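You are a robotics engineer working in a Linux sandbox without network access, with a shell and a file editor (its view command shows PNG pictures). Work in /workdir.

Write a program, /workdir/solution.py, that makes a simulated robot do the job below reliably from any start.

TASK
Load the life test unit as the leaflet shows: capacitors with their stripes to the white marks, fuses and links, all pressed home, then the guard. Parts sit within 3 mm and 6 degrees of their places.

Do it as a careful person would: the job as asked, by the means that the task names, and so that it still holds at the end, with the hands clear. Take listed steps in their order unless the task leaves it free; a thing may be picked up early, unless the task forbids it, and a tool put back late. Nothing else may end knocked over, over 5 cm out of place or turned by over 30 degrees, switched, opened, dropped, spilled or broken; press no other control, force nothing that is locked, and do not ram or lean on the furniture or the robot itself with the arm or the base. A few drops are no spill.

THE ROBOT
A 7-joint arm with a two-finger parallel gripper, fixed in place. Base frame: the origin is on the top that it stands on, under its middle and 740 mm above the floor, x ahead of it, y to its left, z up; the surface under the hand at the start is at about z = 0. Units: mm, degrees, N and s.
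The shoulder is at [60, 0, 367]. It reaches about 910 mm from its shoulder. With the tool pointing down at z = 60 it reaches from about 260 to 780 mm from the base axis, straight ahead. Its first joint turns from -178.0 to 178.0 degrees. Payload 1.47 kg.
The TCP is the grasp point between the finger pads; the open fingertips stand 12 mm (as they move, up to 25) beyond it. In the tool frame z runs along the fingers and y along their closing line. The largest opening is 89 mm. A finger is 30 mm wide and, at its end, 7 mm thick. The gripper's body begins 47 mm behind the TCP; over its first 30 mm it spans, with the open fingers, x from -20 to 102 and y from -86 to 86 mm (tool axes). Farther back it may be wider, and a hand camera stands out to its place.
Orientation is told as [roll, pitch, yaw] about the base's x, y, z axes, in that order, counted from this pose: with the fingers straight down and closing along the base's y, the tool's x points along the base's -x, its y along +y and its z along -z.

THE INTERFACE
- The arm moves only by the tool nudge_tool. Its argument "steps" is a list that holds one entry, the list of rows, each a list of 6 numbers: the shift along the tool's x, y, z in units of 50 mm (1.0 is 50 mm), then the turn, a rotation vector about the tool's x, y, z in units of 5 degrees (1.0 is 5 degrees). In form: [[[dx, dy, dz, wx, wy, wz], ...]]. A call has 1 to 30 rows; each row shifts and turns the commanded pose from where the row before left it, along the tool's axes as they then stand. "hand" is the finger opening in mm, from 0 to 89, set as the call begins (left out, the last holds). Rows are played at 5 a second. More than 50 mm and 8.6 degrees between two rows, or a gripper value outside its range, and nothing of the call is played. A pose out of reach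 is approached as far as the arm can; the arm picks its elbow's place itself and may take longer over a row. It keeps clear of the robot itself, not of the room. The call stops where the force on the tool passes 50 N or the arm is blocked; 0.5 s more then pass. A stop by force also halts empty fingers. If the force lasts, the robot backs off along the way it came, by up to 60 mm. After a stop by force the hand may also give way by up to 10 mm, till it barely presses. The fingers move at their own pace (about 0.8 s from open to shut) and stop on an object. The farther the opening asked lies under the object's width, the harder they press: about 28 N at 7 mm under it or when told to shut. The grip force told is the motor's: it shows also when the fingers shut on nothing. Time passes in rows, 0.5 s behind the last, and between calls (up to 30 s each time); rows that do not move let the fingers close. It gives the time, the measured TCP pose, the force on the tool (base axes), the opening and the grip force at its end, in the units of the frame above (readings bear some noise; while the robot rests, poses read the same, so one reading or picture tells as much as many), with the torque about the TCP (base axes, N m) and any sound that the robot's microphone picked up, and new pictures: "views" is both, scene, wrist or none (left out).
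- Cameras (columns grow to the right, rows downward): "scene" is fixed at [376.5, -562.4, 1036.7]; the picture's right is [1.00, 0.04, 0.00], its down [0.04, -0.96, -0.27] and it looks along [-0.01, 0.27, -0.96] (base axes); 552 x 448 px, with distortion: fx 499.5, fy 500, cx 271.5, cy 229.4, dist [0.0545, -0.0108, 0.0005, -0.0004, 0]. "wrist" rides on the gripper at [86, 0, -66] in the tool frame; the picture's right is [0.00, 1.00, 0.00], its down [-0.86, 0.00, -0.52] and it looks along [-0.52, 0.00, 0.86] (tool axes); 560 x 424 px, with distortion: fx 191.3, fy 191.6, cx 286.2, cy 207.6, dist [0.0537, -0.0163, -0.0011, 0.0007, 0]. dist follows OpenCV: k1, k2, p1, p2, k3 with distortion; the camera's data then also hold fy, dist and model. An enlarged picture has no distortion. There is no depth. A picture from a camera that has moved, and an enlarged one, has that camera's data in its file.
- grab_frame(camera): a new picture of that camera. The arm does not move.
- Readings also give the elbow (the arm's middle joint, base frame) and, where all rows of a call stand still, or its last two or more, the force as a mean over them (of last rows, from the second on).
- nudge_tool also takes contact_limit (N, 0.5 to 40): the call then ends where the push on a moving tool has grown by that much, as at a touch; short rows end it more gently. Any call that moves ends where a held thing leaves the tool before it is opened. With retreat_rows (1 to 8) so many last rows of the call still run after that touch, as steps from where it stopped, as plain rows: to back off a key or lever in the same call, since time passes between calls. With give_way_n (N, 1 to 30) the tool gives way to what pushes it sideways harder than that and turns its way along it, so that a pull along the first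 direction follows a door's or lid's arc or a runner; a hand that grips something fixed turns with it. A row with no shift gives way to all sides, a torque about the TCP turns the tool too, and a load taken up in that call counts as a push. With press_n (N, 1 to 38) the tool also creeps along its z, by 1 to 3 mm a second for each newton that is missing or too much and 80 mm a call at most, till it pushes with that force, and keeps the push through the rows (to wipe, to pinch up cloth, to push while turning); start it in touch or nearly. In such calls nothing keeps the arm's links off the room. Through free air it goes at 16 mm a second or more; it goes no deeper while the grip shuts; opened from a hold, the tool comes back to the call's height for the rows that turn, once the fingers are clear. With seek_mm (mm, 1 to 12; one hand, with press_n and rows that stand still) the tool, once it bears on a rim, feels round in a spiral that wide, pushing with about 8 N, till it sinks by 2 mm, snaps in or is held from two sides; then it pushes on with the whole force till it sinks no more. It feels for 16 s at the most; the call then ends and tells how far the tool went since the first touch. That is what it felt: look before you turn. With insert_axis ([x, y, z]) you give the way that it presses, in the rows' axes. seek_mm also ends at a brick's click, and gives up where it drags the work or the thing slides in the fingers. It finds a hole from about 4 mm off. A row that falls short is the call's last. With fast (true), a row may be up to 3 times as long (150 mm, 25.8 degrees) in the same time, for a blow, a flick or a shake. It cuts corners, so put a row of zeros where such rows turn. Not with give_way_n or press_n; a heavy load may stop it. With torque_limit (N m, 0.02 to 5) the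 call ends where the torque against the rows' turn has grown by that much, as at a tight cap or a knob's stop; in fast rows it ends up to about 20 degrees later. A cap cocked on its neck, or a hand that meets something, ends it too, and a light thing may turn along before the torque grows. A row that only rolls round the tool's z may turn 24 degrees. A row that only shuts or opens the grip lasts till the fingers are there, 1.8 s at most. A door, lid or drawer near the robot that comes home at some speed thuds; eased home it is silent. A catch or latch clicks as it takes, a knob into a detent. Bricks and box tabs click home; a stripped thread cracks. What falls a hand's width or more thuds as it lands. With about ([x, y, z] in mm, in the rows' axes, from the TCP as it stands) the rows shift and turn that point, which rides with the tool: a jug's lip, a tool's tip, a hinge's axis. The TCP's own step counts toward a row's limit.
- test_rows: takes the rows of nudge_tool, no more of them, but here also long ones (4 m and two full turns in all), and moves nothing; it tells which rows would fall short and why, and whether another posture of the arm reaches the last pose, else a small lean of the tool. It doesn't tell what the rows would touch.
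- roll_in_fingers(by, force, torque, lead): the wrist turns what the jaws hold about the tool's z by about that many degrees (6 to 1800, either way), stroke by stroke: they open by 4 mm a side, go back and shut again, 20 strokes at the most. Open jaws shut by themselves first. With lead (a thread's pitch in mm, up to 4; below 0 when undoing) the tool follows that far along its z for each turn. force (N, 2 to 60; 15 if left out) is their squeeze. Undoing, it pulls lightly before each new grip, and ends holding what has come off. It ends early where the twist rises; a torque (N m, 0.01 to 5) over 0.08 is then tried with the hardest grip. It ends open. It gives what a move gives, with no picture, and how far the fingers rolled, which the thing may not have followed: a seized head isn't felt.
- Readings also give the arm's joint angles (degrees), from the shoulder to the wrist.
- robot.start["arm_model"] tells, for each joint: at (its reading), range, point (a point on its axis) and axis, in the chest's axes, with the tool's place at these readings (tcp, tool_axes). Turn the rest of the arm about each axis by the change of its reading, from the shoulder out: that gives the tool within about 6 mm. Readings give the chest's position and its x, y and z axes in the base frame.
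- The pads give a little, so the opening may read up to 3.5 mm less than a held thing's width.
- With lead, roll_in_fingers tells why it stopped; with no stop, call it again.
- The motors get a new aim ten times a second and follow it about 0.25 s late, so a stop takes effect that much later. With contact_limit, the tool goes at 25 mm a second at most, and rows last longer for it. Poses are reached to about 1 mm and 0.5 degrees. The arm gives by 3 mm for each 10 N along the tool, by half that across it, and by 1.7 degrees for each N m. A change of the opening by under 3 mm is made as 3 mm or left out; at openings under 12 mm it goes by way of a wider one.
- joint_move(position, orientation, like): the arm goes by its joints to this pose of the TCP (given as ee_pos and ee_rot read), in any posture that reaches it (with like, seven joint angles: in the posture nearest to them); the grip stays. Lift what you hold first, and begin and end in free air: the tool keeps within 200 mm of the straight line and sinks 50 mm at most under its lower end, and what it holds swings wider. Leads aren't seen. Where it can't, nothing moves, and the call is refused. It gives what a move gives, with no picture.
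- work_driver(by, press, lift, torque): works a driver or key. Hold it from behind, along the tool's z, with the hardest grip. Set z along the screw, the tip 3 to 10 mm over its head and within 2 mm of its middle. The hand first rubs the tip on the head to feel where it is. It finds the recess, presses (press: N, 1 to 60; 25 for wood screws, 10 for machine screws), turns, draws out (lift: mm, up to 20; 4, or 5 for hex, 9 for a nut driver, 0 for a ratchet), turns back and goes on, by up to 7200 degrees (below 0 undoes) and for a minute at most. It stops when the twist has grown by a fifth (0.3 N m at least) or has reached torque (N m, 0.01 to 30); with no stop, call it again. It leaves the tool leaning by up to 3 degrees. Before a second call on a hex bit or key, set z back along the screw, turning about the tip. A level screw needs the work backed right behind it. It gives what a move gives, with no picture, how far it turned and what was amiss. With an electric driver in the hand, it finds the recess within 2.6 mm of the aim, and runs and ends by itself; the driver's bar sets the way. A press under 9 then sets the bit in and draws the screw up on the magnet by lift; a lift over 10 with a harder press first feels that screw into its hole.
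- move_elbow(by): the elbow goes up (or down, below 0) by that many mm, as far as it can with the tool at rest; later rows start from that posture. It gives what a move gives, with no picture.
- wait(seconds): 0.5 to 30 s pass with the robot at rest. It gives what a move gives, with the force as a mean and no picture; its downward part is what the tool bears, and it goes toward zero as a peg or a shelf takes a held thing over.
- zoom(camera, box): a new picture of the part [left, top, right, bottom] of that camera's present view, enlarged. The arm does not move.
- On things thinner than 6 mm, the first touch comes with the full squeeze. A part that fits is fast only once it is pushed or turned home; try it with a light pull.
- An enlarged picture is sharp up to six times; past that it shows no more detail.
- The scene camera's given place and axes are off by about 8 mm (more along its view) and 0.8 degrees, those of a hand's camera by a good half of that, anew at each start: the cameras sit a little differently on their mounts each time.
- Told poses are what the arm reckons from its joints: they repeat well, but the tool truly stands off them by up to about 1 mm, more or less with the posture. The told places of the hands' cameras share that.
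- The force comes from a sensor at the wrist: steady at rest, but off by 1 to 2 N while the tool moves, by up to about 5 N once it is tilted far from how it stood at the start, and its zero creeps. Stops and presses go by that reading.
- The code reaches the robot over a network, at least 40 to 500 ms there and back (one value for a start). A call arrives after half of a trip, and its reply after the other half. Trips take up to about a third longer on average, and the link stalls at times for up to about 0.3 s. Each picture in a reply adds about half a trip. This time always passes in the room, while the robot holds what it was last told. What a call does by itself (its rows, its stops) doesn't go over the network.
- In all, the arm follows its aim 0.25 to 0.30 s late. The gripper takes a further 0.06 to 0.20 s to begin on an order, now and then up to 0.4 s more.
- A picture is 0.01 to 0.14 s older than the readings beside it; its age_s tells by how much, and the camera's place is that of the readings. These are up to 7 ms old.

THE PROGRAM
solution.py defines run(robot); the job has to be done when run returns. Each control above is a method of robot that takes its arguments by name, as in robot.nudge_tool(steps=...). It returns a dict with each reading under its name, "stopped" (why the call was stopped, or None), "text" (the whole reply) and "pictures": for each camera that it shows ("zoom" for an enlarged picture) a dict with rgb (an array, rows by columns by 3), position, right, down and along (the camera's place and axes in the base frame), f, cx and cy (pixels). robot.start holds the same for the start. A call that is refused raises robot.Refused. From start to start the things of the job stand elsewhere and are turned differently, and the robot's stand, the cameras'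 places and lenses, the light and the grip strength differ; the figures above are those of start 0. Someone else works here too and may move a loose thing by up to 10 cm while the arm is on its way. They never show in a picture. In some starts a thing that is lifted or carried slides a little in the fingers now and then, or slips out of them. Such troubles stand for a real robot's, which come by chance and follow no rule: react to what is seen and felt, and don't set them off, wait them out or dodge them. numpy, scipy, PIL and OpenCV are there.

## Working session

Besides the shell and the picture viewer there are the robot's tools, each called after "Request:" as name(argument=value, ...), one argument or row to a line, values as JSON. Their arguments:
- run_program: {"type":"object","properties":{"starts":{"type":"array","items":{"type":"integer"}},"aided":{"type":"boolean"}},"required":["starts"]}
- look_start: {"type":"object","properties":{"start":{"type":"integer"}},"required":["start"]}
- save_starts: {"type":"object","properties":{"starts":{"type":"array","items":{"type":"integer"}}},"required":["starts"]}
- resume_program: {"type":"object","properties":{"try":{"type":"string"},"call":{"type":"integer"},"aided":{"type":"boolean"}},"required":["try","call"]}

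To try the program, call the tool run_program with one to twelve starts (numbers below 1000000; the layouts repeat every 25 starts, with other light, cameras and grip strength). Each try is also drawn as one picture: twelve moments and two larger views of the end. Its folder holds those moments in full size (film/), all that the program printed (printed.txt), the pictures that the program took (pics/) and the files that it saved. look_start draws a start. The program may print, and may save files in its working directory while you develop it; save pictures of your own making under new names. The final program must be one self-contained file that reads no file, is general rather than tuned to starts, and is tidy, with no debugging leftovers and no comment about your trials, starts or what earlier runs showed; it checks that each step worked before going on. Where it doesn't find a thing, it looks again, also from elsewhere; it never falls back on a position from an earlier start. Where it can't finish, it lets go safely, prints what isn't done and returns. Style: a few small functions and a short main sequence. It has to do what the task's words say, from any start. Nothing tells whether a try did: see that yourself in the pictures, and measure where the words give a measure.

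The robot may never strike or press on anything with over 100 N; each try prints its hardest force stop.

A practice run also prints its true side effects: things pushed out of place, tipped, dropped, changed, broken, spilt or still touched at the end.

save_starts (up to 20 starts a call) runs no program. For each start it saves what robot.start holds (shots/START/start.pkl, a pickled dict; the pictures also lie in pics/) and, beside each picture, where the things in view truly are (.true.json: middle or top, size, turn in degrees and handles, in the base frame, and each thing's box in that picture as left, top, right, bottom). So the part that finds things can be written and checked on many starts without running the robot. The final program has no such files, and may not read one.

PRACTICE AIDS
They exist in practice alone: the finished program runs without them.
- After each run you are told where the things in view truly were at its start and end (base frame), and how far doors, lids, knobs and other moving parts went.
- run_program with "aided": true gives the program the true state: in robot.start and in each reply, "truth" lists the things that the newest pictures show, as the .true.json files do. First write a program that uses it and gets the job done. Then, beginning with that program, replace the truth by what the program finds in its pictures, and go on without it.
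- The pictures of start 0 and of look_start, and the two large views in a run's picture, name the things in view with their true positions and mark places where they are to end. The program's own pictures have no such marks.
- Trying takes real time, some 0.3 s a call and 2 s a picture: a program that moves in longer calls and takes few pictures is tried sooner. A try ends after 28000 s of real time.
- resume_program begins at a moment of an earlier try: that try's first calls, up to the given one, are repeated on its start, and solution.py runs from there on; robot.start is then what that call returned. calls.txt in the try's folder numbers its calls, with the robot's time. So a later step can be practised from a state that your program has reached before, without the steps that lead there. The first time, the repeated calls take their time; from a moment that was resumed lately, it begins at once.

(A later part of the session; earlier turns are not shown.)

```bash
cd /workdir; for s in 1 3 4 23; do echo "=== $s"; grep -E "=====|SETBACK|STOPPED|refused" runs/020_start$s/log.txt | cut -c1-190 | awk '{ $3=""; print }' | head -70; done
```

```text
=== 1
t173 c118  ===== 0 call 118
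t189 c125  SETBACK the fingers landed on something
t259 c169  STOPPED joint_move the held thing left the tool; the commanded pose is now the measured one
t259 c169  SETBACK the arm was stopped on its way: the held thing left the tool; the commanded pose is now the measured one
t565 c359  refused joint_move was refused: it found no way there; nothing moved [ 14. 17. -4. 149. -17. 58. -7.] [ 85. 40. -53. 118. 18. 84. 153.] [249.4 -21.2 90.4 149.8 42.
t648 c406  ===== 1 call 406
t668 c419  refused joint_move was refused: it found no way there; nothing moved [ 35. -17. 7. 172. 75. 33. 75.] [ -32. 57. 47. 112. -10. 82. -141.] [ 220. 224. 150.7
t749 c467  ===== 2 call 467
t767 c479  refused joint_move was refused: it found no way there; nothing moved [ 14. 11. -6. 153. 39. 46. -12.] [ -30. 37. 38. 120. 11. 81. -149.] [ 292.1 104.3 90.9
t772 c481  STOPPED joint_move the held thing left the tool; the commanded pose is now the measured one
t772 c481  SETBACK the arm was stopped on its way: the held thing left the tool; the commanded pose is now the measured one
t1279 c772  refused joint_move was refused: it found no way there; nothing moved [ 4. 9. 6. 138. -60. -6. 17.] [ -33. 5. 14. 141. -126. -74. 32.] [564.5 169.2 236. 14
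t1332 c802  STOPPED joint_move the held thing left the tool; the commanded pose is now the measured one
t1332 c802  SETBACK the arm was stopped on its way: the held thing left the tool; the commanded pose is now the measured one
t1541 c927  ===== 3 call 927
t1786 c1105  ===== 4 call 1105
t1808 c1119  refused joint_move was refused: it found no way there; nothing moved [ 2. 14. 6. 132. -48. -7. 27.] [ -33. 7. 15. 140. -126. -75. 32.] [ 613.2 162. 244.
t1892 c1168  ===== 5 call 1168
t1892 c1168  SETBACK there is no way to take a brown capacitor
t1940 c1197  SETBACK there is no way to take a brown capacitor
t1970 c1220  SETBACK there is no way to take a brown capacitor
t2010 c1243  SETBACK there is no way to take a brown capacitor
t2049 c1266  SETBACK there is no way to take a brown capacitor
t2087 c1289  SETBACK there is no way to take a brown capacitor
t2125 c1312  ===== 6 call 1312
t2217 c1363  SETBACK the yellow fuse does not go in
t2349 c1441  refused joint_move was refused: it found no way there; nothing moved [ 39. -1. 15. 161. 14. 0. -28.] [ 94. -4. -33. 171. 71. -50. -16.] [ 309.2 303.9 158.2 -142.
t2510 c1574  SETBACK the yellow fuse does not go in
t2639 c1651  refused joint_move was refused: it found no way there; nothing moved [ 74. 14. -21. 146. -51. 60. 154.] [ 25. 3. 0. 156. -132. 20. -26.] [350.2 133.9 145.3 1
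t2802 c1784  SETBACK the yellow fuse does not go in
t2804 c1786  refused joint_move was refused: it found no way there; nothing moved [ 27. 12. -2. 150. -140. 22. -17.] [ 72. 13. -19. 146. -51. 60. 154.] [418.6 142.8 101.1
t2897 c1837  refused joint_move was refused: it found no way there; nothing moved [ 40. -1. 14. 161. 13. 0. -27.] [ 95. -5. -33. 170. 74. -50. -19.] [ 307.2 307. 161.6 -141.
t2910 c1847  SETBACK the yellow fuse does not go in
t3058 c1931  refused joint_move was refused: it found no way there; nothing moved [ 40. -1. 13. 161. 15. -0. -28.] [ 94. -4. -32. 170. 73. -50. -17.] [ 307.1 304.9 158.8 -142.
t3218 c2064  SETBACK the yellow fuse does not go in
t3345 c2134  refused joint_move was refused: it found no way there; nothing moved [ 74. 14. -20. 146. -50. 60. 155.] [ 25. 3. 0. 155. -133. 20. -25.] [349.2 133.2 144.5 1
t3508 c2266  SETBACK the yellow fuse does not go in
t3510 c2268  refused joint_move was refused: it found no way there; nothing moved [ 21. 12. 4. 150. -139. 23. -20.] [ 77. 14. -23. 146. -50. 59. 155.] [419.9 146.2 101.1
t3574 c2302  ===== 7 call 2302
t3592 c2311  STOPPED nudge_tool stopped in row 4: the held thing left the tool; the commanded pose is now the measured one
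t3594 c2312  SETBACK the part has slipped out
t3766 c2423  SETBACK the part in the fingers can't be made out
t3928 c2524  SETBACK the part in the fingers can't be made out
t4020 c2575  refused joint_move was refused: it found no way there; nothing moved [-78. 25. 47. 152. 13. 44. -75.] [-155. 55. 90. 170. 18. 34. -119.] [ 301.6 -14.6 83.
t4022 c2577  refused joint_move was refused: it found no way there; nothing moved [-117. 41. 69. 161. 15. 39. -96.] [-155. 55. 90. 170. 18. 34. -119.] [ 314. 11.
t4024 c2579  refused joint_move was refused: it found no way there; nothing moved [-136. 48. 79. 166. 16. 36. -107.] [-155. 55. 90. 170. 18. 34. -119.] [ 337.1 -4.
t4024 c2580  refused joint_move was refused: it found no way there; nothing moved [-136. 48. 79. 166. 16. 36. -107.] [-146. 52. 85. 168. 17. 35. -113.] [ 337.1 -4.
t4024 c2580  PRINT Setback: joint_move was refused: it found no way there; nothing moved
t4024 c2580  SETBACK joint_move was refused: it found no way there; nothing moved
t4094 c2623  refused joint_move was refused: it found no way there; nothing moved [-70. 27. 46. 149. 10. 45. -24.] [-155. 55. 90. 170. 18. 34. -119.] [ 312.1 0.7 81.
t4096 c2625  refused joint_move was refused: it found no way there; nothing moved [-113. 41. 68. 160. 13. 40. -71.] [-155. 55. 90. 170. 18. 34. -119.] [ 317.9 18.
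t4098 c2627  refused joint_move was refused: it found no way there; nothing moved [-135. 49. 79. 165. 14. 37. -93.] [-155. 55. 90. 170. 18. 34. -119.] [ 339. -0.
t4098 c2628  refused joint_move was refused: it found no way there; nothing moved [-135. 49. 79. 165. 14. 37. -93.] [-145. 52. 85. 168. 16. 36. -106.] [ 339. -0.
t4098 c2628  PRINT Setback: joint_move was refused: it found no way there; nothing moved
t4098 c2628  SETBACK joint_move was refused: it found no way there; nothing moved
t4171 c2672  refused joint_move was refused: it found no way there; nothing moved [-64. 35. 42. 133. 9. 58. -6.] [-155. 55. 90. 170. 18. 34. -119.] [ 370.9 -5.3 98.
t4173 c2674  refused joint_move was refused: it found no way there; nothing moved [-110. 45. 66. 152. 13. 46. -62.] [-155. 55. 90. 170. 18. 34. -119.] [ 349.2 1.
t4175 c2676  refused joint_move was refused: it found no way there; nothing moved [-133. 51. 78. 161. 14. 39. -90.] [-155. 55. 90. 170. 18. 34. -119.] [ 353.2 -12.
t4176 c2678  refused joint_move was refused: it found no way there; nothing moved [-144. 54. 84. 166. 14. 36. -102.] [-155. 55. 90. 170. 18. 34. -119.] [ 354.1 -25.
t4176 c2678  PRINT Setback: joint_move was refused: it found no way there; nothing moved
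t4176 c2678  SETBACK joint_move was refused: it found no way there; nothing moved
t4240 c2718  ===== 8 call 2718
t4308 c2760  refused joint_move was refused: it found no way there; nothing moved [ 27. 21. -10. 123. -72. 49. 80.] [ -16. -9. 19. 150. -170. -8. -6.] [590.6 20.4 195.9 1
t4310 c2762  refused joint_move was refused: it found no way there; nothing moved [ 8. 6. 2. 136. -121. 20. 37.] [ -16. -9. 19. 150. -170. -8. -6.] [569.4 78.1
t4468 c2895  SETBACK the orange fuse does not go in
t4472 c2898  refused joint_move was refused: it found no way there; nothing moved [ -58. -1. 60. 148. -164. -2. -14.] [-30. 22. 54. 123. -87. 53. -83.] [420.9 27.3 163.6
t4776 c3081  refused joint_move was refused: it found no way there; nothing moved [ 88. 24. -13. 146. -64. 52. 164.] [ -91. 2. 95. 159. -168. 17. -10.] [282.2 233.8 84.7 1
t4938 c3213  SETBACK the orange fuse does not go in
t4942 c3216  refused joint_move was refused: it found no way there; nothing moved [ -23. -4. 28. 154. -168. 8. -7.] [ 81. 24. -5. 145. -66. 55. 166.] [419.2 30.3 160.9
t4950 c3218  STOPPED joint_move the held thing left the tool; the commanded pose is now the measured one
=== 3
t137 c107  ===== 0 call 107
t234 c168  ===== 1 call 168
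t252 c182  refused joint_move was refused: it found no way there; nothing moved [ -43. 30. 55. 153. -12. 54. -148.] [ 57. -9. 6. 149. -41. 70. -37.] [ 190. 111.1 87.4
t318 c226  STOPPED nudge_tool stopped in row 5: the force on the tool passed its limit at 58 N (the readings are from after the stop); the commanded pose is now the measured one
t374 c267  STOPPED nudge_tool stopped in row 5: the force on the tool passed its limit at 50 N (the readings are from after the stop); the commanded pose is now the measured one
t437 c313  ===== 2 call 313
t454 c326  refused joint_move was refused: it found no way there; nothing moved [ 57. 40. -50. 133. 25. 71. 152.] [ 26. 23. -1. 120. 7. 82. 6.] [ 306.6 5.3 88.3 10.9 -
t530 c374  ===== 3 call 374
t626 c437  STOPPED nudge_tool stopped in row 5: the force on the tool passed its limit at 73 N (the readings are from after the stop); the commanded pose is now the measured one
t686 c482  ===== 4 call 482
t839 c586  STOPPED nudge_tool stopped in row 6: the force on the tool passed its limit at 56 N (the readings are from after the stop); the commanded pose is now the measured one
t904 c631  ===== 5 call 631
t904 c631  SETBACK there is no way to take a brown capacitor
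t931 c654  SETBACK there is no way to take a brown capacitor
t969 c677  SETBACK there is no way to take a brown capacitor
t1024 c706  SETBACK there is no way to take a brown capacitor
t1054 c729  SETBACK there is no way to take a brown capacitor
t1092 c752  SETBACK there is no way to take a brown capacitor
t1130 c775  ===== 6 call 775
t1200 c816  refused joint_move was refused: it found no way there; nothing moved [ 62. 14. -10. 132. 110. -30. -67.] [-25. 28. -5. 127. 48. 70. 22.] [466.2 225.5 227.3 168.6 1
t1200 c817  refused joint_move was refused: it found no way there; nothing moved [ 62. 14. -10. 132. 110. -30. -67.] [ 18. 21. -7. 129. 79. 20. -22.] [466.2 225.5 227.3 168.6 1
t1340 c950  SETBACK the yellow fuse does not go in
t1343 c953  refused joint_move was refused: it found no way there; nothing moved [-22. 19. -4. 132. 50. 70. 26.] [ 84. 16. -34. 131. 119. -24. -74.] [428.9 -10.7 159.1 -97.6 94
t1345 c955  refused joint_move was refused: it found no way there; nothing moved [ 28. 17. -16. 131. 84. 22. -24.] [ 84. 16. -34. 131. 119. -24. -74.] [ 561.9 117.6 161.7 -139.8
t1429 c1005  refused joint_move was refused: it found no way there; nothing moved [ 63. 12. -10. 136. 102. -29. -57.] [-25. 19. -6. 128. 46. 75. 27.] [463.5 222.1 227.1 169.6
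t1429 c1006  refused joint_move was refused: it found no way there; nothing moved [ 63. 12. -10. 136. 102. -29. -57.] [ 19. 15. -8. 132. 74. 23. -15.] [463.5 222.1 227.1 169.6
t1574 c1140  SETBACK the yellow fuse does not go in
t1577 c1143  refused joint_move was refused: it found no way there; nothing moved [-22. 20. -5. 131. 49. 70. 28.] [ 80. 14. -28. 135. 106. -25. -60.] [432.8 -13.2 159.8 -97.7 9
t1579 c1145  refused joint_move was refused: it found no way there; nothing moved [ 28. 16. -15. 133. 78. 22. -16.] [ 80. 14. -28. 135. 106. -25. -60.] [ 545.1 122.6 155.6 -141.
t1660 c1195  refused joint_move was refused: it found no way there; nothing moved [ 59. 12. -6. 136. 101. -29. -56.] [-25. 19. -6. 128. 46. 75. 28.] [ 464.5 221.5 226.6 -169.
t1660 c1196  refused joint_move was refused: it found no way there; nothing moved [ 59. 12. -6. 136. 101. -29. -56.] [ 17. 15. -6. 132. 73. 23. -14.] [ 464.5 221.5 226.6 -169.
t1803 c1330  SETBACK the yellow fuse does not go in
t1806 c1333  refused joint_move was refused: it found no way there; nothing moved [-22. 19. -4. 132. 50. 70. 26.] [ 76. 12. -24. 137. 103. -26. -57.] [430.9 -12.1 159.2 -97.5 9
t1808 c1335  refused joint_move was refused: it found no way there; nothing moved [ 25. 16. -12. 134. 76. 21. -15.] [ 76. 12. -24. 137. 103. -26. -57.] [ 537.8 120.6 153. -141.
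t1891 c1385  refused joint_move was refused: it found no way there; nothing moved [ 60. 12. -7. 136. 102. -29. -57.] [-25. 19. -6. 128. 45. 75. 28.] [ 461.3 222.4 227.1 -169.
t1891 c1386  refused joint_move was refused: it found no way there; nothing moved [ 60. 12. -7. 136. 102. -29. -57.] [ 17. 15. -7. 132. 74. 23. -15.] [ 461.3 222.4 227.1 -169.
t1901 c1394  STOPPED nudge_tool stopped in row 3: the held thing left the tool; the commanded pose is now the measured one
t1901 c1394  SETBACK the hand met something: stopped in row 3: the held thing left the tool; the commanded pose is now the measured one
t2214 c1639  SETBACK the yellow fuse does not go in
t2432 c1820  SETBACK the yellow fuse does not go in
t2495 c1856  ===== 7 call 1856
t2517 c1872  refused joint_move was refused: it found no way there; nothing moved [ -10. 63. -7. 71. -116. -41. 76.] [-19. 45. -3. 94. -35. 17. 55.] [ 698.2 23.1 86.
t2517 c1873  refused joint_move was refused: it found no way there; nothing moved [ -10. 63. -7. 71. -116. -41. 76.] [-15. 54. -5. 82. -76. -12. 66.] [ 698.2 23.1 86.
t2664 c2010  SETBACK the red fuse does not go in
t2671 c2013  STOPPED joint_move the held thing left the tool; the commanded pose is now the measured one
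t2724 c2044  SETBACK there is no way to take a red fuse
t2752 c2067  SETBACK there is no way to take a red fuse
t2790 c2090  SETBACK there is no way to take a red fuse
t2828 c2113  SETBACK there is no way to take a red fuse
t2866 c2136  SETBACK there is no way to take a red fuse
t2903 c2159  ===== 8 call 2159
t2932 c2174  refused joint_move was refused: it found no way there; nothing moved [ -61. 52. 27. 107. 29. 66. -146.] [-22. 33. -3. 105. 48. 78. 38.] [ 478.5 -100.2 70.
t3075 c2307  SETBACK the orange fuse does not go in
t3077 c2309  refused joint_move was refused: it found no way there; nothing moved [-20. 41. 0. 107. 52. 68. 33.] [ -52. 41. 17. 110. 38. 76. -148.] [546.4 -4.7 100.1 -
t3157 c2358  refused joint_move was refused: it found no way there; nothing moved [ -61. 50. 28. 110. 27. 64. -145.] [-22. 33. -3. 106. 48. 77. 37.] [ 478.6 -100.1 73.
t3298 c2492  SETBACK the orange fuse does not go in
t3300 c2494  refused joint_move was refused: it found no way there; nothing moved [-20. 42. 0. 106. 52. 69. 32.] [ -51. 39. 17. 111. 37. 74. -148.] [547.5 -10.9 99.3 -
t3380 c2543  refused joint_move was refused: it found no way there; nothing moved [ -62. 50. 31. 110. 24. 62. -142.] [-22. 33. -3. 106. 48. 77. 37.] [ 479.8 -100.7 72.
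t3522 c2676  SETBACK the orange fuse does not go in
t3524 c2678  refused joint_move was refused: it found no way there; nothing moved [-21. 41. 1. 108. 53. 67. 31.] [ -50. 38. 17. 111. 36. 73. -147.] [544.8 -6.4 98.9 -
t3602 c2727  refused joint_move was refused: it found no way there; nothing moved [ -48. 40. 17. 115. 33. 57. -146.] [-22. 36. 1. 108. 45. 65. 38.] [ 480.6 -103.4 73.
t3744 c2859  SETBACK the orange fuse does not go in
t3746 c2861  refused joint_move was refused: it found no way there; nothing moved [-20. 38. 2. 109. 48. 63. 36.] [ -34. 29. 3. 117. 39. 66. -147.] [ 547.8 -9.3 103.
t3970 c3041  SETBACK the orange fuse does not go in
t4048 c3090  refused joint_move was refused: it found no way there; nothing moved [ -51. 46. 18. 109. 34. 65. -148.] [ -9. 24. -10. 112. 44. 67. 43.] [ 480.5 -109.1 72.
t4194 c3224  SETBACK the orange fuse does not go in
t4196 c3226  refused joint_move was refused: it found no way there; nothing moved [-12. 35. -4. 112. 50. 59. 36.] [ -44. 34. 10. 113. 38. 70. -147.] [ 547.2 -9.4 104.
t4255 c3260  ===== 9 call 3260
t4324 c3310  ===== 10 call 3310
t4347 c3325  refused joint_move was refused: it found no way there; nothing moved [ -43. 86. 36. 45. 18. 88. -125.] [-32. 37. 0. 103. 46. 85. 33.] [ 659.6 -101.4 70.
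=== 4
t195 c117  ===== 0 call 117
t296 c171  STOPPED nudge_tool stopped in row 4: the force on the tool passed its limit at 52 N (the readings are from after the stop); the commanded pose is now the measured one
t368 c216  ===== 1 call 216
t390 c229  refused joint_move was refused: it found no way there; nothing moved [ -30. 18. 49. 159. -35. 59. -171.] [ 56. 7. 4. 148. -45. 62. -25.] [ 191.9 5.3 88.2
t477 c277  ===== 2 call 277
t502 c292  refused joint_move was refused: it found no way there; nothing moved [ -56. 37. 57. 147. -9. 52. -138.] [ 31. 24. 1. 118. -1. 84. -1.] [ 266.7 117.3 90.7
t937 c545  ===== 3 call 545
t1119 c645  ===== 4 call 645
t1138 c657  refused joint_move was refused: it found no way there; nothing moved [ -7. 2. -0. 168. 108. 29. 46.] [ -7. -21. 0. 175. 81. 28. 77.] [327.1 16.6 89.9 -27.8 148
t1141 c659  refused joint_move was refused: it found no way there; nothing moved [ -7. -9. 0. 171. 94. 28. 62.] [ -7. -21. 0. 175. 81. 28. 77.] [328.8 17.8 122.2 -28. 148
t1142 c661  refused joint_move was refused: it found no way there; nothing moved [ -7. -15. 0. 173. 88. 28. 69.] [ -7. -21. 0. 175. 81. 28. 77.] [327.4 17.3 136.1 -28.2 148
t1144 c663  refused joint_move was refused: it found no way there; nothing moved [ -7. -18. 0. 174. 84. 28. 73.] [ -7. -21. 0. 175. 81. 28. 77.] [327.1 16.4 143. -28. 148
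t1144 c663  PRINT Setback: joint_move was refused: it found no way there; nothing moved
t1144 c663  SETBACK joint_move was refused: it found no way there; nothing moved
t1330 c755  STOPPED nudge_tool stopped in row 5: the force on the tool passed its limit at 60 N (the readings are from after the stop); the commanded pose is now the measured one
t1404 c797  STOPPED nudge_tool stopped in row 5: the force on the tool passed its limit at 61 N (the readings are from after the stop); the commanded pose is now the measured one
t1481 c842  ===== 5 call 842
t1790 c1043  SETBACK the brown capacitor does not go in
t1920 c1110  STOPPED nudge_tool stopped in row 4: the force on the tool passed its limit at 50 N (the readings are from after the stop); the commanded pose is now the measured one
t1994 c1155  ===== 6 call 1155
t2065 c1196  refused joint_move was refused: it found no way there; nothing moved [ 49. 24. -9. 113. 123. -24. -90.] [ 12. 26. -7. 120. 86. 22. -34.] [ 555.9 227. 227.6 -170.
t2239 c1329  SETBACK the yellow fuse does not go in
t2242 c1332  refused joint_move was refused: it found no way there; nothing moved [-22. 19. -4. 132. 50. 70. 27.] [ 50. 23. -9. 114. 121. -24. -87.] [432. -12.6 159.1 -96. 9
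t2245 c1334  refused joint_move was refused: it found no way there; nothing moved [ 12. 21. -5. 123. 85. 22. -30.] [ 50. 23. -9. 114. 121. -24. -87.] [ 620.2 90.9 179.4 -135.
t2340 c1384  refused joint_move was refused: it found no way there; nothing moved [ 48. 23. -8. 113. 122. -25. -89.] [ 12. 25. -6. 121. 86. 22. -33.] [ 554. 227.6 227.6 -170.
t2514 c1517  SETBACK the yellow fuse does not go in
t2519 c1520  refused joint_move was refused: it found no way there; nothing moved [-22. -2. -6. 127. 44. 88. 46.] [ 56. 31. -14. 129. 69. -20. -28.] [434.8 -6.9 339.7 -96.2 9
t2616 c1570  refused joint_move was refused: it found no way there; nothing moved [ 48. 23. -6. 114. 120. -26. -86.] [ 11. 25. -6. 121. 85. 22. -32.] [551.9 226.8 227.4 169.9
t2791 c1704  SETBACK the yellow fuse does not go in
t2794 c1707  refused joint_move was refused: it found no way there; nothing moved [-22. 20. -4. 132. 51. 70. 27.] [ 47. 23. -5. 115. 119. -26. -85.] [435.1 -11.2 158.7 -96. 9
t2797 c1709  refused joint_move was refused: it found no way there; nothing moved [ 12. 21. -4. 123. 84. 21. -29.] [ 47. 23. -5. 115. 119. -26. -85.] [ 618.4 94.8 177.9 -135.
t2892 c1759  refused joint_move was refused: it found no way there; nothing moved [ 48. 23. -7. 115. 119. -25. -85.] [ 12. 25. -6. 121. 85. 22. -32.] [ 549.9 225.5 226.1 -170.
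t3068 c1892  SETBACK the yellow fuse does not go in
t3072 c1895  refused joint_move was refused: it found no way there; nothing moved [-22. 20. -4. 132. 51. 69. 27.] [ 50. 23. -9. 114. 122. -25. -88.] [434.1 -8.4 157.4 -95.7 9
t3075 c1897  refused joint_move was refused: it found no way there; nothing moved [ 13. 21. -5. 123. 85. 22. -30.] [ 50. 23. -9. 114. 122. -25. -88.] [ 618. 94.4 178.7 -135.
t3170 c1947  refused joint_move was refused: it found no way there; nothing moved [ 45. 22. -3. 115. 118. -27. -85.] [ 10. 25. -4. 121. 84. 21. -32.] [547.7 227.5 227.3 170.1
t3344 c2080  SETBACK the yellow fuse does not go in
t3350 c2084  refused joint_move was refused: it found no way there; nothing moved [ 12. 21. -5. 123. 86. 22. -31.] [ 50. 22. -8. 115. 122. -25. -88.] [ 619.9 91.1 180.4 -135.
t3446 c2134  refused joint_move was refused: it found no way there; nothing moved [ 47. 22. -5. 116. 116. -26. -82.] [-25. 27. -5. 128. 50. 69. 22.] [546.3 228.4 226.9 169.9
t3446 c2135  refused joint_move was refused: it found no way there; nothing moved [ 47. 22. -5. 116. 116. -26. -82.] [ 11. 25. -5. 122. 83. 21. -30.] [546.3 228.4 226.9 169.9
t3620 c2268  SETBACK the yellow fuse does not go in
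t3624 c2271  refused joint_move was refused: it found no way there; nothing moved [-21. 17. -4. 133. 50. 67. 28.] [ 62. 22. -19. 122. 108. -22. -70.] [434.9 -10.3 160.5 -98.3 9
t3626 c2273  refused joint_move was refused: it found no way there; nothing moved [ 19. 20. -10. 127. 78. 22. -20.] [ 62. 22. -19. 122. 108. -22. -70.] [ 587.4 100. 162.9 -139.
t3694 c2307  ===== 7 call 2307
t3715 c2318  SETBACK the grip is not on the part
t3834 c2389  refused joint_move was refused: it found no way there; nothing moved [ 57. 17. -9. 126. 112. -28. -71.] [-22. 34. -5. 117. 52. 71. 27.] [493.9 227.3 226.6 170. -
t3834 c2390  refused joint_move was refused: it found no way there; nothing moved [ 57. 17. -9. 126. 112. -28. -71.] [ 18. 25. -7. 122. 82. 22. -22.] [493.9 227.3 226.6 170. -
t4010 c2524  SETBACK the red fuse does not go in
t4015 c2527  refused joint_move was refused: it found no way there; nothing moved [ 19. 22. -8. 116. 96. 14. -39.] [ 61. 9. -17. 113. 140. -37. -107.] [ 667.9 103.5 229.
t4113 c2578  refused joint_move was refused: it found no way there; nothing moved [ 10. 26. 32. 146. -136. 68. 161.] [ 2. 10. 15. 129. -32. 52. -51.] [493.1 226.7 141.4 1
t4172 c2618  SETBACK the part in the fingers can't be made out
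t4274 c2672  refused joint_move was refused: it found no way there; nothing moved [ 58. 16. -9. 129. 108. -28. -66.] [-28. 25. 1. 119. 47. 73. 33.] [490.5 227.6 226.9 169.7
t4274 c2673  refused joint_move was refused: it found no way there; nothing moved [ 58. 16. -9. 129. 108. -28. -66.] [ 15. 20. -4. 124. 77. 23. -17.] [490.5 227.6 226.9 169.7
t4450 c2807  SETBACK the red fuse does not go in
t4455 c2810  refused joint_move was refused: it found no way there; nothing moved [ 18. 21. -6. 117. 94. 13. -38.] [ 63. 7. -18. 115. 137. -37. -104.] [ 662.1 102.1 226.
t4552 c2860  refused joint_move was refused: it found no way there; nothing moved [ 57. 15. -8. 130. 107. -28. -65.] [-28. 25. 1. 119. 47. 73. 33.] [489.5 227.7 227.9 169.9
t4552 c2861  refused joint_move was refused: it found no way there; nothing moved [ 57. 15. -8. 130. 107. -28. -65.] [ 15. 20. -4. 124. 77. 23. -16.] [489.5 227.7 227.9 169.9
t4729 c2995  SETBACK the red fuse does not go in
t4734 c2998  refused joint_move was refused: it found no way there; nothing moved [ 18. 21. -6. 118. 95. 13. -39.] [ 63. 7. -18. 116. 137. -37. -104.] [ 658.4 105.2 224.
t4830 c3048  refused joint_move was refused: it found no way there; nothing moved [ 57. 15. -7. 129. 109. -28. -67.] [-28. 25. 1. 119. 47. 73. 33.] [487.4 227.2 228. 170. -
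t4830 c3049  refused joint_move was refused: it found no way there; nothing moved [ 57. 15. -7. 129. 109. -28. -67.] [ 14. 20. -3. 124. 78. 23. -17.] [487.4 227.2 228. 170. -
t5007 c3184  SETBACK the red fuse does not go in
t5012 c3187  refused joint_move was refused: it found no way there; nothing moved [ 19. 21. -8. 117. 94. 14. -38.] [ 64. 7. -19. 116. 138. -37. -104.] [ 662.1 104.1 227.
t5082 c3221  ===== 8 call 3221
t5155 c3262  refused joint_move was refused: it found no way there; nothing moved [ 68. 10. -12. 138. 108. -30. -60.] [ 23. 25. -7. 121. 79. 21. -14.] [435.5 225. 227.2 170.
t5331 c3395  SETBACK the orange fuse does not go in
t5336 c3398  refused joint_move was refused: it found no way there; nothing moved [ 34. 21. -17. 115. 93. 13. -32.] [ 91. 1. -39. 124. 133. -41. -95.] [ 666.3 161. 252.4 -134.
t5336 c3399  refused joint_move was refused: it found no way there; nothing moved [ 34. 21. -17. 115. 93. 13. -32.] [ 62. 11. -28. 120. 113. -14. -63.] [ 666.3 161. 252.4 -134.
t5342 c3403  refused joint_move was refused: it found no way there; nothing moved [ 82. 0. -29. 125. 132. -41. -94.] [ 69. 35. -15. 149. 46. -32. 12.] [434.5 224.8 327.1 169.9
t5438 c3452  refused joint_move was refused: it found no way there; nothing moved [ 74. 10. -17. 139. 106. -30. -57.] [ 26. 25. -10. 122. 78. 21. -12.] [432. 225.4 227.1 170.2
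=== 23
t162 c118  ===== 0 call 118
t182 c131  refused joint_move was refused: it found no way there; nothing moved [-57. 10. -7. 153. 51. 38. 24.] [-154. 30. 103. 135. 22. 85. -126.] [ 248.6 -224.3 89.3
t186 c133  refused joint_move was refused: it found no way there; nothing moved [-106. 20. 48. 144. 36. 62. -51.] [-154. 30. 103. 135. 22. 85. -126.] [ 332.7 -133.8
t260 c183  ===== 1 call 183
t278 c195  refused joint_move was refused: it found no way there; nothing moved [-67. 29. -0. 127. 12. 69. 6.] [-102. 29. 70. 123. -3. 86. -144.] [ 207.6 -243.1 89. -
t417 c327  SETBACK the brown capacitor does not go in
t420 c330  refused joint_move was refused: it found no way there; nothing moved [ -89. 38. 55. 125. -10. 74. -143.] [-65. 20. -2. 128. 12. 77. 8.] [ 343.2 -133.3 142.3
t583 c434  SETBACK the fingers landed on something
t650 c480  refused joint_move was refused: it found no way there; nothing moved [-16. 21. -8. 129. 74. 20. -7.] [ 34. 33. -15. 132. 139. -50. -23.] [ 532.1 -212.7 138.7 -113.3
t724 c529  STOPPED nudge_tool stopped in row 6: the force on the tool passed its limit at 59 N (the readings are from after the stop); the commanded pose is now the measured one
t786 c574  ===== 2 call 574
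t884 c637  ===== 3 call 637
t896 c644  SETBACK the fingers landed on something
t967 c691  refused joint_move was refused: it found no way there; nothing moved [ 12. -10. -2. 139. 54. 10. -31.] [ 32. 2. -13. 133. 137. -73. -44.] [ 584.7 63. 368.9 -149.
t967 c692  refused joint_move was refused: it found no way there; nothing moved [ 12. -10. -2. 139. 54. 10. -31.] [ 22. -4. -8. 136. 96. -31. -37.] [ 584.7 63. 368.9 -149.
t1053 c747  ===== 4 call 747
t1110 c786  refused joint_move was refused: it found no way there; nothing moved [-78. 18. -6. 148. 44. 56. 11.] [ -91. 38. 59. 124. -12. 79. -144.] [ 184.6 -220.4 88.4
t1184 c831  STOPPED nudge_tool stopped in row 5: the force on the tool passed its limit at 69 N (the readings are from after the stop); the commanded pose is now the measured one
t1252 c877  ===== 5 call 877
t1263 c884  SETBACK the fingers landed on something
t1321 c921  SETBACK the fingers landed on something
t1378 c957  SETBACK the fingers landed on something
t1441 c996  SETBACK the fingers landed on something
t1501 c1032  SETBACK the fingers landed on something
t1558 c1067  SETBACK the fingers landed on something
t1602 c1096  ===== 6 call 1096
t1777 c1243  SETBACK the yellow fuse does not go in
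t2020 c1425  SETBACK the yellow fuse does not go in
t2350 c1672  SETBACK the yellow fuse does not go in
t2587 c1855  SETBACK the yellow fuse does not go in
t2924 c2104  SETBACK the yellow fuse does not go in
t3162 c2288  SETBACK the yellow fuse does not go in
t3222 c2322  ===== 7 call 2322
t3278 c2359  STOPPED nudge_tool stopped in row 4: the held thing left the tool; the commanded pose is now the measured one
t3279 c2360  SETBACK the part has slipped out
t3494 c2537  SETBACK the red fuse does not go in
t3744 c2730  SETBACK the red fuse does not go in
t3981 c2914  SETBACK the red fuse does not go in
t4232 c3106  SETBACK the red fuse does not go in
t4477 c3300  SETBACK the red fuse does not go in
t4543 c3336  ===== 8 call 3336
t4565 c3347  SETBACK the goal of the move is not in free air
t4824 c3553  SETBACK the orange fuse does not go in
t5062 c3736  SETBACK the orange fuse does not go in
t5162 c3796  SETBACK no clear way for the arm
t5172 c3800  refused joint_move was refused: it found no way there; nothing moved [ 63. -3. -95. 156. 74. -15. 82.] [ 56. 25. -54. 142. 96. -37. 39.] [ 319.1 -309.3 186.2 17.
t5172 c3801  refused joint_move was refused: it found no way there; nothing moved [ 63. -3. -95. 156. 74. -15. 82.] [ 59. 11. -75. 149. 85. -26. 61.] [ 319.1 -309.3 186.2 17.
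t5413 c3992  SETBACK the orange fuse does not go in
t5419 c3996  refused joint_move was refused: it found no way there; nothing moved [-12. 27. -9. 119. 85. 9. 4.] [ 41. 20. -16. 135. 126. -52. -35.] [ 586.2 -251.6 160.3 -93.
t5521 c4054  refused joint_move was refused: it found no way there; nothing moved [-19. 23. -54. 113. 43. -23. 83.] [-71. 40. 1. 101. 43. 69. 38.] [ 212.6 -660. 506.5 13.
t5667 c4186  SETBACK the orange fuse does not go in
t5672 c4190  refused joint_move was refused: it found no way there; nothing moved [-16. 26. -7. 118. 89. 11. -2.] [ 38. 17. -15. 133. 129. -51. -41.] [ 594.3 -259.2 169.5 -92.
t5737 c4226  ===== 9 call 4226
t5902 c4373  SETBACK the link does not go in
t6039 c4463  ===== 10 call 4463
```

```bash
cd /workdir; cat dev/sim.out
```

```text
1 [54s] 0:4|60>30R,1|0>0 1:9|34>60R,2|0>0 2:4|30>60R,1|0>0 3:11|34>60R,1|0>0 4:4|30>60R,1|0>0 5:NONE 6:4|0>0!L,9|37>53U! 7:8|14>15!(9s)L,7|52>38D! 8:4|1>0!L,10|45>45U! 9:11|38>53D 10:16|25>52L,7|60>30D G:3
0 [56s] 0:1|11>15 1:4|46>45R,2|0>0 2:4|30>60R,1|15>15 3:4|30>60R,2|0>0 4:4|60>30R,1|15>15 5:5|44>45R,1|0>0(9s) 6:1|16>15U(12s) 7:8|60>53D! 8:6|37>53D! 9:4|37>53D 10:7|15>15L,4|52>38D G:2
3 [49s] 0:3|30>60R,1|0>0(8s) 1:5|45>45R,1|0>0 2:3|45>45R,1|15>15 3:8|34>60R,2|0>0(9s) 4:4|33>60R,1|0>0 5:NONE 6:5|1>0!L,6|45>45D! 7:6|45>45D! 8:6|59>53D! 9:6|29>60D 10:5|37>0L,4|38>53U G:3
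2 [76s] 0:4|45>45R,1|15>15(9s) 1:4|45>45R,2|15>15 2:5|60>30R,1|15>15 3:4|32>60R,2|0>0(10s) 4:7|33>60R,1|15>15 5:8|29>60R,2|0>0 6:7|27>0L,7|45>45U! 7:NONE 8:NONE 9:5|36>53D 10:6|37>53D G:2
4 [71s] 0:3|46>45R,1|15>15 1:4|60>30R,1|0>0 2:4|45>45R,1|0>0 3:1|15>15(9s)L,3|45>45R,1|0>0 4:8|33>60R,1|0>0 5:NONE 6:7|2>0!L,7|45>45D! 7:8|20>53D! 8:7|0>0!L,6|45>45D! 9:3|49>23D 10:6|26>0L,4|52>38D G:2
5 [82s] 0:4|30>60R,1|15>15 1:4|45>45R,2|15>15(9s) 2:5|48>45R,1|0>0 3:9|47>45R,1|0>0 4:6|29>60R,1|15>15 5:5|32>30L,3|45>45R,1|0>0 6:8|38>53D! 7:(guard)6|23>23R,NONE 8:16|31>30!L,6|45>45D! 9:6|16>15L,4|52>38D 10:12|17>38L,4|52>38D G:2
6 [59s] 0:3|45>45R,1|0>0(8s) 1:3|45>45R,1|0>0 2:7|29>60R,1|0>0 3:3|61>30R,1|0>0 4:8|62>30R,1|15>15 5:2|0>0L,3|45>45R,1|0>0 6:6|13>8!L,6|45>45D! 7:6|8>8!L,6|45>45D! 8:6|39>53D! 9:7|8>8L,5|38>53U 10:NONE G:3
7 [73s] 0:4|27>45(13s)L,2|45>45R,1|0>0 1:4|29>60R,3|15>15 2:4|30>30L,3|45>45(10s)R,2|0>0 3:6|29>60R,1|0>0 4:4|22>15(8s)L,2|30>60R,1|0>0 5:9|31>60R,1|0>0 6:7|67>23D! 7:7|38>53D! 8:7|40>53D! 9:7|52>38D 10:7|38>53D G:1
8 [76s] 0:1|15>15(8s) 1:3|45>45(13s)R,1|0>0 2:1|15>15 3:3|45>45(13s)R,1|0>0 4:6|30>60R,1|0>0 5:2|0>0(10s)L,3|45>45R,1|0>0 6:(link)6|7>8L,(link)7|10>8L,NONE 7:4|30>0!L,6|45>45U! 8:6|1>0!L,6|45>45D! 9:4|52>38D 10:4|52>38D
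9 [63s] 0:3|45>45R,1|15>15 1:5|31>60R,2|0>0 2:11|47>45R,1|0>0 3:7|30>60R,2|0>0 4:3|16>15L,3|45>45R,1|15>15 5:8|47>45R,2|0>0 6:6|7>8!L,9|52>38D! 7:8|1>0L,7|52>38D! 8:5|19>0!L,8|60>30D! 9:4|18>15L,8|52>38D 10:5|28>8L,7|60>30D G:3
10 [57s] 0:3|30>60R,1|15>15 1:6|15>15 2:3|45>45R,1|15>15 3:4|46>45R,1|0>0 4:4|44>45R,1|0>0 5:6|33>60R,2|0>0 6:7|38>53D! 7:(guard)6|23>23R,16|52>53!L,6|52>38D! 8:NONE 9:4|8>8L,5|52>38D 10:10|26>22L,4|52>38D G:2
11 [53s] 0:3|30>60R,1|0>0 1:4|45>45R,1|0>0 2:9|34>60R,1|15>15 3:4|61>30R,1|0>0 4:9|47>45R,1|15>15 5:1|0>0L,3|45>45R,1|0>0 6:9|23>38D! 7:10|36>53D! 8:6|2>0!L,6|45>45D! 9:4|37>53D 10:10|30>60L,5|52>38D G:2
12 [43s] 0:4|45>45R,1|15>15 1:3|30>60R,2|0>0 2:8|33>60R,1|15>15 3:4|30>60R,2|0>0 4:8|32>60R,1|15>15 5:7|34>60R,2|0>0 6:8|37>53D! 7:3|1>0!L,6|52>38D! 8:NONE 9:6|44>45D 10:6|12>8L,4|52>38D G:2
13 [46s] 0:3|44>45R,1|0>0 1:3|45>45R,1|0>0 2:3|60>30R,1|15>15 3:3|45>45R,1|0>0 4:3|21>15L,3|45>45R,1|15>15 5:7|61>30R,1|0>0 6:6|63>45D! 7:6|60>30D! 8:12|7>8L,6|45>45U! 9:8|38>53D 10:9|1>0L,4|52>38D G:2
14 [51s] 0:4|47>45R,1|15>15 1:5|61>30R,2|15>15 2:4|61>30R,1|0>0 3:4|48>45R,1|0>0 4:4|35>30L,3|45>45R,1|0>0 5:4|22>21L,3|45>45R,1|0>0 6:(guard)5|22>23R,15|45>45!L,9|60>30D! 7:10|0>0L,7|52>38D! 8:4|24>0!L,9|60>30D! 9:6|68>23D 10:11|23>8L,8|68>23D G:2
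15 [62s] 0:8|31>60R,1|0>0 1:3|45>45R,1|0>0 2:3|30>30(11s)L,3|30>60R,1|0>0 3:4|60>30R,1|0>0 4:7|30>15L,3|45>45R,1|0>0 5:14|34>60R,1|0>0 6:12|7>8!L,7|68>23D! 7:7|53>38D! 8:13|37>53D! 9:5|58>15D 10:13|44>45D G:3
17 [52s] 0:4|30>60R,1|15>15 1:8|45>45R,1|0>0 2:7|46>45R,1|0>0 3:10|47>45R,1|0>0 4:9|60>30R,1|0>0 5:10|48>45R,1|0>0 6:(guard)5|23>23R,10|1>0!L,6|45>45D! 7:7|7>8!L,6|52>38D! 8:8|0>0L,6|45>45D! 9:5|38>53D 10:5|16>15L,4|52>38D G:2
16 [123s] 0:6|31>60(11s)R,2|15>15 1:8|45>45(10s)R,3|15>15 2:9|33>60R,2|15>15 3:2|14>15(31s)L,4|45>45R,3|15>15 4:4|21>15L,5|45>45R,2|15>15 5:NONE 6:11|29>30!L,7|45>45U! 7:7|52>38D! 8:7|29>60U! 9:8|60>30D 10:9|1>0L,4|52>38D G:1
18 [72s] 0:4|44>45R,1|15>15 1:9|33>60R,4|15>15(10s) 2:4|30>60R,1|15>15 3:8|30>60R,2|0>0 4:2|15>15L,3|45>45R,1|15>15 5:4|30>15L,3|45>45R,1|0>0 6:5|1>0!L,7|45>45D! 7:17|6>8!(10s)L,6|52>38D! 8:7|41>45U! 9:9|7>8L,5|52>38D 10:10|0>0L,4|52>38D G:2
19 [61s] 0:5|30>60R,1|15>15 1:4|45>45R,1|0>0 2:8|47>45R,1|0>0 3:6|30>60R,2|0>0 4:2|15>15L,3|45>45R,1|0>0 5:5|15>15L,3|45>45R,1|0>0 6:9|38>53U! 7:5|1>0!L,6|45>45D! 8:3|1>0!L,6|45>45U! 9:7|45>45D 10:(guard)2|8>8R,8|4>8L,8|60>30D G:1
21 [59s] 0:3|46>45R,1|15>15 1:7|35>60R,2|0>0 2:3|45>45R,1|0>0 3:9|47>45R,1|0>0 4:6|31>60R,1|0>0 5:11|31>60R,2|0>0 6:9|38>53U! 7:7|57>53D! 8:5|8>8!L,6|45>45U! 9:5|37>53D 10:4|56>38D G:2
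20 [84s] 0:4|61>30R,1|15>15 1:4|30>60R,2|0>0 2:4|47>45R,1|15>15(9s) 3:3|14>15(9s)L,3|45>45R,1|0>0 4:4|31>60R,1|15>15 5:NONE 6:9|45>45D! 7:(guard)5|23>23R,(orange fuse)7|8>8!(9s)L,NONE 8:6|45>45D! 9:9|51>60D 10:4|1>0L,4|52>38D G:2
22 [72s] 0:10|30>60R,1|15>15 1:3|45>45R,2|0>0 2:3|30>30L,3|45>45R,1|0>0(9s) 3:4|30>60R,2|0>0 4:4|21>21L,3|45>45R,1|15>15 5:4|30>60R,2|0>0(8s) 6:4|27>0!L,6|45>45D! 7:9|58>53D! 8:9|13>15!L,6|45>45D! 9:7|37>53D 10:11|8>8L,4|52>38D G:2
23 [65s] 0:3|45>45R,1|0>0 1:3|43>45R,1|0>0 2:3|30>60R,1|0>0 3:3|46>45R,1|0>0 4:8|41>60R,1|0>0 5:7|47>45R,1|0>0 6:2|22>23D 7:6|8>8!L,6|52>38D! 8:(guard)5|23>23R,7|0>0L,6|45>45D! 9:8|30>60D 10:10|39>53D! G:2
24 [44s] 0:3|31>60R,1|0>0 1:3|45>45R,2|0>0 2:4|45>45R,1|0>0 3:6|61>30R,1|0>0 4:3|44>45R,1|15>15 5:5|60>30L,3|45>45R,2|0>0 6:13|7>8L,6|45>45D! 7:6|5>7!L,6|68>23D! 8:10|0>0!L,6|45>45U! 9:5|37>53D 10:10|30>60D G:2
```

```bash
cd /workdir; ls runs | tail -20; ls runs/020_start4 | grep -v "^n[0-9]" | head -30; sed -n '/===== 6 call/,/SETBACK/p' runs/020_start4/log.txt | cut -c1-200 | head -70
```

```text
009_start22
009_start23
009_start24
010_start0
010_start12
010_start19
010_start8
011_start0
012_start0
013_start0
014_start0
015_start0
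016_start0
017_start0
018_start0
019_start0
020_start1
020_start23
020_start3
020_start4
calls.txt
film
film.png
log.txt
pics
printed.txt
solution.py
start.pkl
state0.pkl
state1.pkl
state10.pkl
state2.pkl
state3.pkl
state4.pkl
state5.pkl
state6.pkl
state7.pkl
state8.pkl
state9.pkl
t1994 c1155 cpu249  ===== 6 call 1155
t1994 c1155 cpu251  MOVE socket6 yellow fuse [767.91  46.38  15.87] False 6.31 0.67 0.00 [565.1 226.5  15.7  69.4 -69.1 -69.1] 28.80 38.80
t2002 c1159 cpu252 [153] hover yellow fuse at [768.4  46.9  15.8] z[0.16 0.99 0.01] sup 0.9 col 1.0 mar 0 0.70 0.32 | err [-0.5  1.3 -1.3] tilt 90 yaw 171/171
t2007 c1161 cpu252  down None [ 0.57 -0.03 -0.21] [0.6, -1.2, 0.7]
t2009 c1162 cpu252  grip 29.10 28.80 27.40 [0.7, -1.3, 0.8]
t2014 c1166 cpu252 [154] held yellow fuse at [768.7  46.8  60.3] z[0.15 0.99 0.01] sup 0.84 col 0.97 mar 0 [-0.3 -0.2 -0.1 -0.1  0.3  0. ] | err [-0.2  1.3 -0.7] tilt 90 yaw 172/171
t2020 c1170 cpu252 [155] held yellow fuse at [565.8 226.8  60.3] z[-1. -0. -0.] sup 0.86 col 0.95 mar 0 [-0.9  0.1 -0.3 -0.   0.2 -0. ] | err [-1.6  0.8 -0.7] tilt 91 yaw -89/-90
t2026 c1172 cpu252  sink [0.18 0.11 0.42] True [0.7, -1.5, 0.7]
t2038 c1180 cpu255 [156] measure yellow fuse at [566.  226.8  15.2] z[-1.   -0.01 -0.01] sup [0.9  0.93] col [1.   0.98] mar 842 | err [-0.4  1.9 -1.7] tilt 90 yaw -90/-90
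t2038 c1180 cpu255  MOVE socket6 yellow fuse [566.03 226.81  15.19] True 6.53 38.16 52.50 [ 433.1   17.3   57.5   -0.1    0.  -179.6] 28.80 38.80
t2043 c1183 cpu256  find_unit 0.62 0.83 0.00
t2050 c1187 cpu256 [157] hover yellow fuse at [566.3 226.7  15.1] z[-1.   -0.01 -0.  ] sup 1.0 col 1.0 mar 0 0.25 0.66 | err [-0.1  1.8 -1.9] tilt 90 yaw -90/-89
t2055 c1189 cpu256  down None [0.41 0.02 0.3 ] [0.6, -1.9, 0.5]
t2057 c1190 cpu256  grip 28.80 28.80 28.20 [0.5, -1.8, 0.8]
t2061 c1194 cpu257 [158] held yellow fuse at [566.2 227.3  59.5] z[-1.   -0.   -0.01] sup 1.0 col 0.98 mar 0 [-0.6 -0.9  0.1 -0.2 -0.2  0.1] | err [-0.2  1.3 -1.5] tilt 90 yaw -90/-90
t2065 c1196 cpu257  refused joint_move was refused: it found no way there; nothing moved [ 49.  24.  -9. 113. 123. -24. -90.] [ 12.  26.  -7. 120.  86.  22. -34.] [ 555.9  227.   227.6 -170.    -0.6  
t2072 c1201 cpu257 [159] held yellow fuse at [433.1 -14.9 107. ] z[0. 0. 1.] sup 0.99 col 0.96 mar 0 [ 0.2  0.6 -1.3 -0.1 -0.2  0.2] | err [ 0.1  1.1 -0.6] tilt 0 yaw -180/-179
t2072 c1202 cpu257 [160] sight socket6 1 [0.17 0.02] 0.28
t2078 c1205 cpu257  settle [-0.07 -0.04  0.34 -0.02  0.24 -0.05]
t2081 c1206 cpu257  peck [-0.08  0.58  4.38] True [2.0, 2.3, -1.2]
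t2085 c1209 cpu257  peck [0.01 0.4  4.37] True [2.3, 1.3, -0.8]
t2088 c1212 cpu257  peck [ 0.12 -0.92  5.38] True [1.8, 2.0, -0.1]
t2093 c1215 cpu257  peck [-0.58  0.96  4.63] True [2.0, 1.1, -1.0]
t2097 c1218 cpu257  peck [-0.39  0.12  3.92] True [2.1, 1.6, -0.4]
t2100 c1221 cpu257  peck [0.16 1.36 4.63] True [1.8, 0.9, -1.1]
t2104 c1224 cpu257  peck [ 0.52 -1.94  5.43] True [1.4, 1.6, -0.7]
t2108 c1227 cpu257  peck [-0.39 -0.7   5.47] True [1.7, 1.4, -0.5]
t2112 c1230 cpu257  peck [ 0.32 -0.44  5.63] True [2.1, 1.5, -0.4]
t2116 c1233 cpu257  peck [0.22 2.16 5.13] True [2.0, 0.6, -0.5]
t2118 c1236 cpu257 [161] held yellow fuse at [433.2  19.4  63.5] z[-0.    0.01  1.  ] sup 0.94 col 0.96 mar 0 [-0.1  0.6 -1.1 -0.1 -0.   0.1] | err [ 0.2  1.3 -1.1] tilt 3 yaw -180/-179
t2122 c1238 cpu257  peck [ 0.08 -1.82  5.52] True [1.8, 1.2, -0.8]
t2126 c1241 cpu257  peck [0.68 0.85 5.58] True [1.8, 1.4, -0.5]
t2130 c1244 cpu257  peck [-0.28 -1.8   5.73] True [2.3, 1.4, -0.4]
t2134 c1247 cpu257  peck [-0.83  2.3   4.83] True [2.1, 1.4, -1.1]
t2137 c1250 cpu258  peck [ 0.38 -0.15  5.58] True [1.9, 1.4, -0.4]
t2141 c1253 cpu258  peck [ 0.18 -3.62  5.52] True [1.8, 1.5, -0.7]
t2145 c1256 cpu258  peck [-0.23 -0.37  5.63] True [1.7, 1.3, -0.5]
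t2149 c1259 cpu258  peck [ 0.47 -1.04  5.67] True [1.7, 1.5, 0.4]
t2153 c1262 cpu258  peck [-0.83 -1.24  5.57] True [1.8, 1.4, -0.5]
t2157 c1265 cpu258  peck [-0.23 -2.99  5.49] True [2.1, 1.2, -0.6]
t2159 c1268 cpu258 [162] held yellow fuse at [432.8  14.   63.7] z[0.   0.01 1.  ] sup 0.89 col 0.96 mar 0 [-0.3  0.6 -1.3 -0.1 -0.   0.1] | err [-0.2  2.  -0.9] tilt 3 yaw -180/-180
t2163 c1270 cpu258  peck [0.42 2.95 5.2 ] True [2.1, 1.2, -1.1]
t2167 c1273 cpu258  peck [-1.52  0.79  5.55] True [1.5, 1.6, -0.5]
t2171 c1276 cpu258  peck [ 1.47 -0.63  5.8 ] True [1.7, 1.2, -0.6]
t2175 c1279 cpu258  peck [0.93 1.69 4.35] True [1.7, 1.2, -0.8]
t2179 c1282 cpu258  peck [-0.68 -0.15  5.7 ] True [2.0, 1.3, -0.6]
t2183 c1285 cpu258  peck [ 1.12 -0.19  5.66] True [1.9, 1.1, -1.2]
t2187 c1288 cpu258  peck [-0.23  1.65  5.  ] True [1.6, 1.1, -0.7]
t2190 c1291 cpu258  peck [0.02 2.85 5.9 ] True [1.7, 1.1, -1.1]
t2194 c1294 cpu258  peck [-0.88 -2.49  5.66] True [1.8, 1.1, -0.4]
t2198 c1297 cpu258  peck [ 1.38 -2.11  5.55] True [1.6, 1.3, -0.5]
t2200 c1300 cpu258 [163] held yellow fuse at [434.4  14.9  64.1] z[-0.  0.  1.] sup 0.9 col 0.96 mar 0 [-0.2  0.7 -0.9 -0.1 -0.1  0.1] | err [ 0.4  1.9 -0.5] tilt 2 yaw -180/-180
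t2204 c1302 cpu258  peck [-0.63  3.32  5.81] True [2.1, 1.1, -0.7]
t2208 c1305 cpu258  peck [-1.33 -0.66  5.81] True [1.8, 1.2, -0.5]
t2212 c1308 cpu258  peck [ 1.03 -3.36  5.61] True [1.9, 1.3, -0.5]
t2216 c1311 cpu258  peck [1.67 1.42 4.91] True [1.8, 1.4, 0.1]
t2220 c1314 cpu258  peck [-0.98  1.44  4.81] True [2.5, 1.5, -0.9]
t2223 c1317 cpu258  peck [-0.13  4.32  5.51] True [1.9, 1.2, 0.3]
t2228 c1320 cpu258  peck [0.97 0.8  4.56] True [2.1, 1.0, -0.7]
t2231 c1323 cpu258  peck [ 0.83 -2.96  5.61] True [2.0, 1.7, -0.1]
t2235 c1326 cpu258  peck [1.21 3.   5.56] True [1.9, 1.5, -0.5]
t2239 c1329 cpu258  peck [-1.39 -1.9   5.66] True [1.9, 1.2, -0.5]
t2239 c1329 cpu258  PRINT Setback: the yellow fuse does not go in
t2239 c1329 cpu258  SETBACK the yellow fuse does not go in
```

View /workdir/start0/pics/000_scene.png

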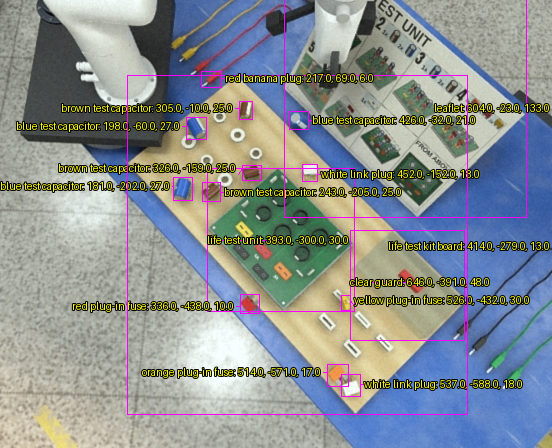

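```bash
cd /workdir; grep -c " step " runs/01[1-9]_start0/log.txt; grep -E " step |TRUTH|held|sink|MOVE" runs/016_start0/log.txt | cut -c1-150 | head -70
```

```text
runs/012_start0/log.txt:3
runs/013_start0/log.txt:0
runs/014_start0/log.txt:0
runs/015_start0/log.txt:0
runs/016_start0/log.txt:13
runs/017_start0/log.txt:0
runs/018_start0/log.txt:12
runs/019_start0/log.txt:0
t195 c1 cpu0    step [ 524.2 -428.9   54.2] [-2.8 -0.7 -1. ] 9.10 None  False
t196 c2 cpu0    step [ 524.5 -429.5   54.7] [ 0.1 -0.7 -0.8] 8.70 None  False
t197 c3 cpu0    step [ 524.9 -429.3   55.5] [-0.2 -0.5 -6.2] 9.10 None  False
t198 c4 cpu0    step [ 524.7 -430.    56.3] [-3.  -2.6 -4.2] 8.70 None  False
t200 c5 cpu0    step [ 524.8 -429.6   57.1] [-2.  -0.9 -3.6] 8.70 None  False
t201 c6 cpu0    step [ 524.6 -429.7   57.7] [-2.8 -1.1 -3.8] 8.70 None  False
t202 c7 cpu0    step [ 524.2 -429.8   59.3] [-4.8 -2.2 -6.3] 8.70 None  False
t203 c8 cpu0    step [ 524.5 -430.    60.2] [-4.2  0.  -5.9] 8.70 None  False
t205 c9 cpu0    step [ 524.3 -429.7   62.2] [-1.9 -0.9 -9.2] 8.70 None  False
t206 c10 cpu0    step [ 524.7 -429.5   64.9] [-0.5 -1.2 -8.7] 8.70 None  False
t207 c11 cpu0    step [ 525.2 -429.6   67.4] [-1.3 -0.6 -7.2] 9.10 None  False
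t208 c12 cpu0    step [ 525.1 -429.5   69.9] [-0.7 -1.8 -5.6] 9.10 None  False
t210 c13 cpu0    step [ 525.2 -429.9   71.8] [-0.9 -1.  -4.1] 9.10 None  False
t210 c14 cpu0  TRUTH {'centre': [525.0, -425.0, 35.0], 'yaw': 108.0, 'tilt': 4, 'foot_top_z': [18.0, 53.0]}
t210 c15 cpu0  TRUTH {'centre': [416.0, -277.0, 13.0], 'yaw': -45.0, 'tilt': 0, 'foot_top_z': [0.0, 25.0]}
```

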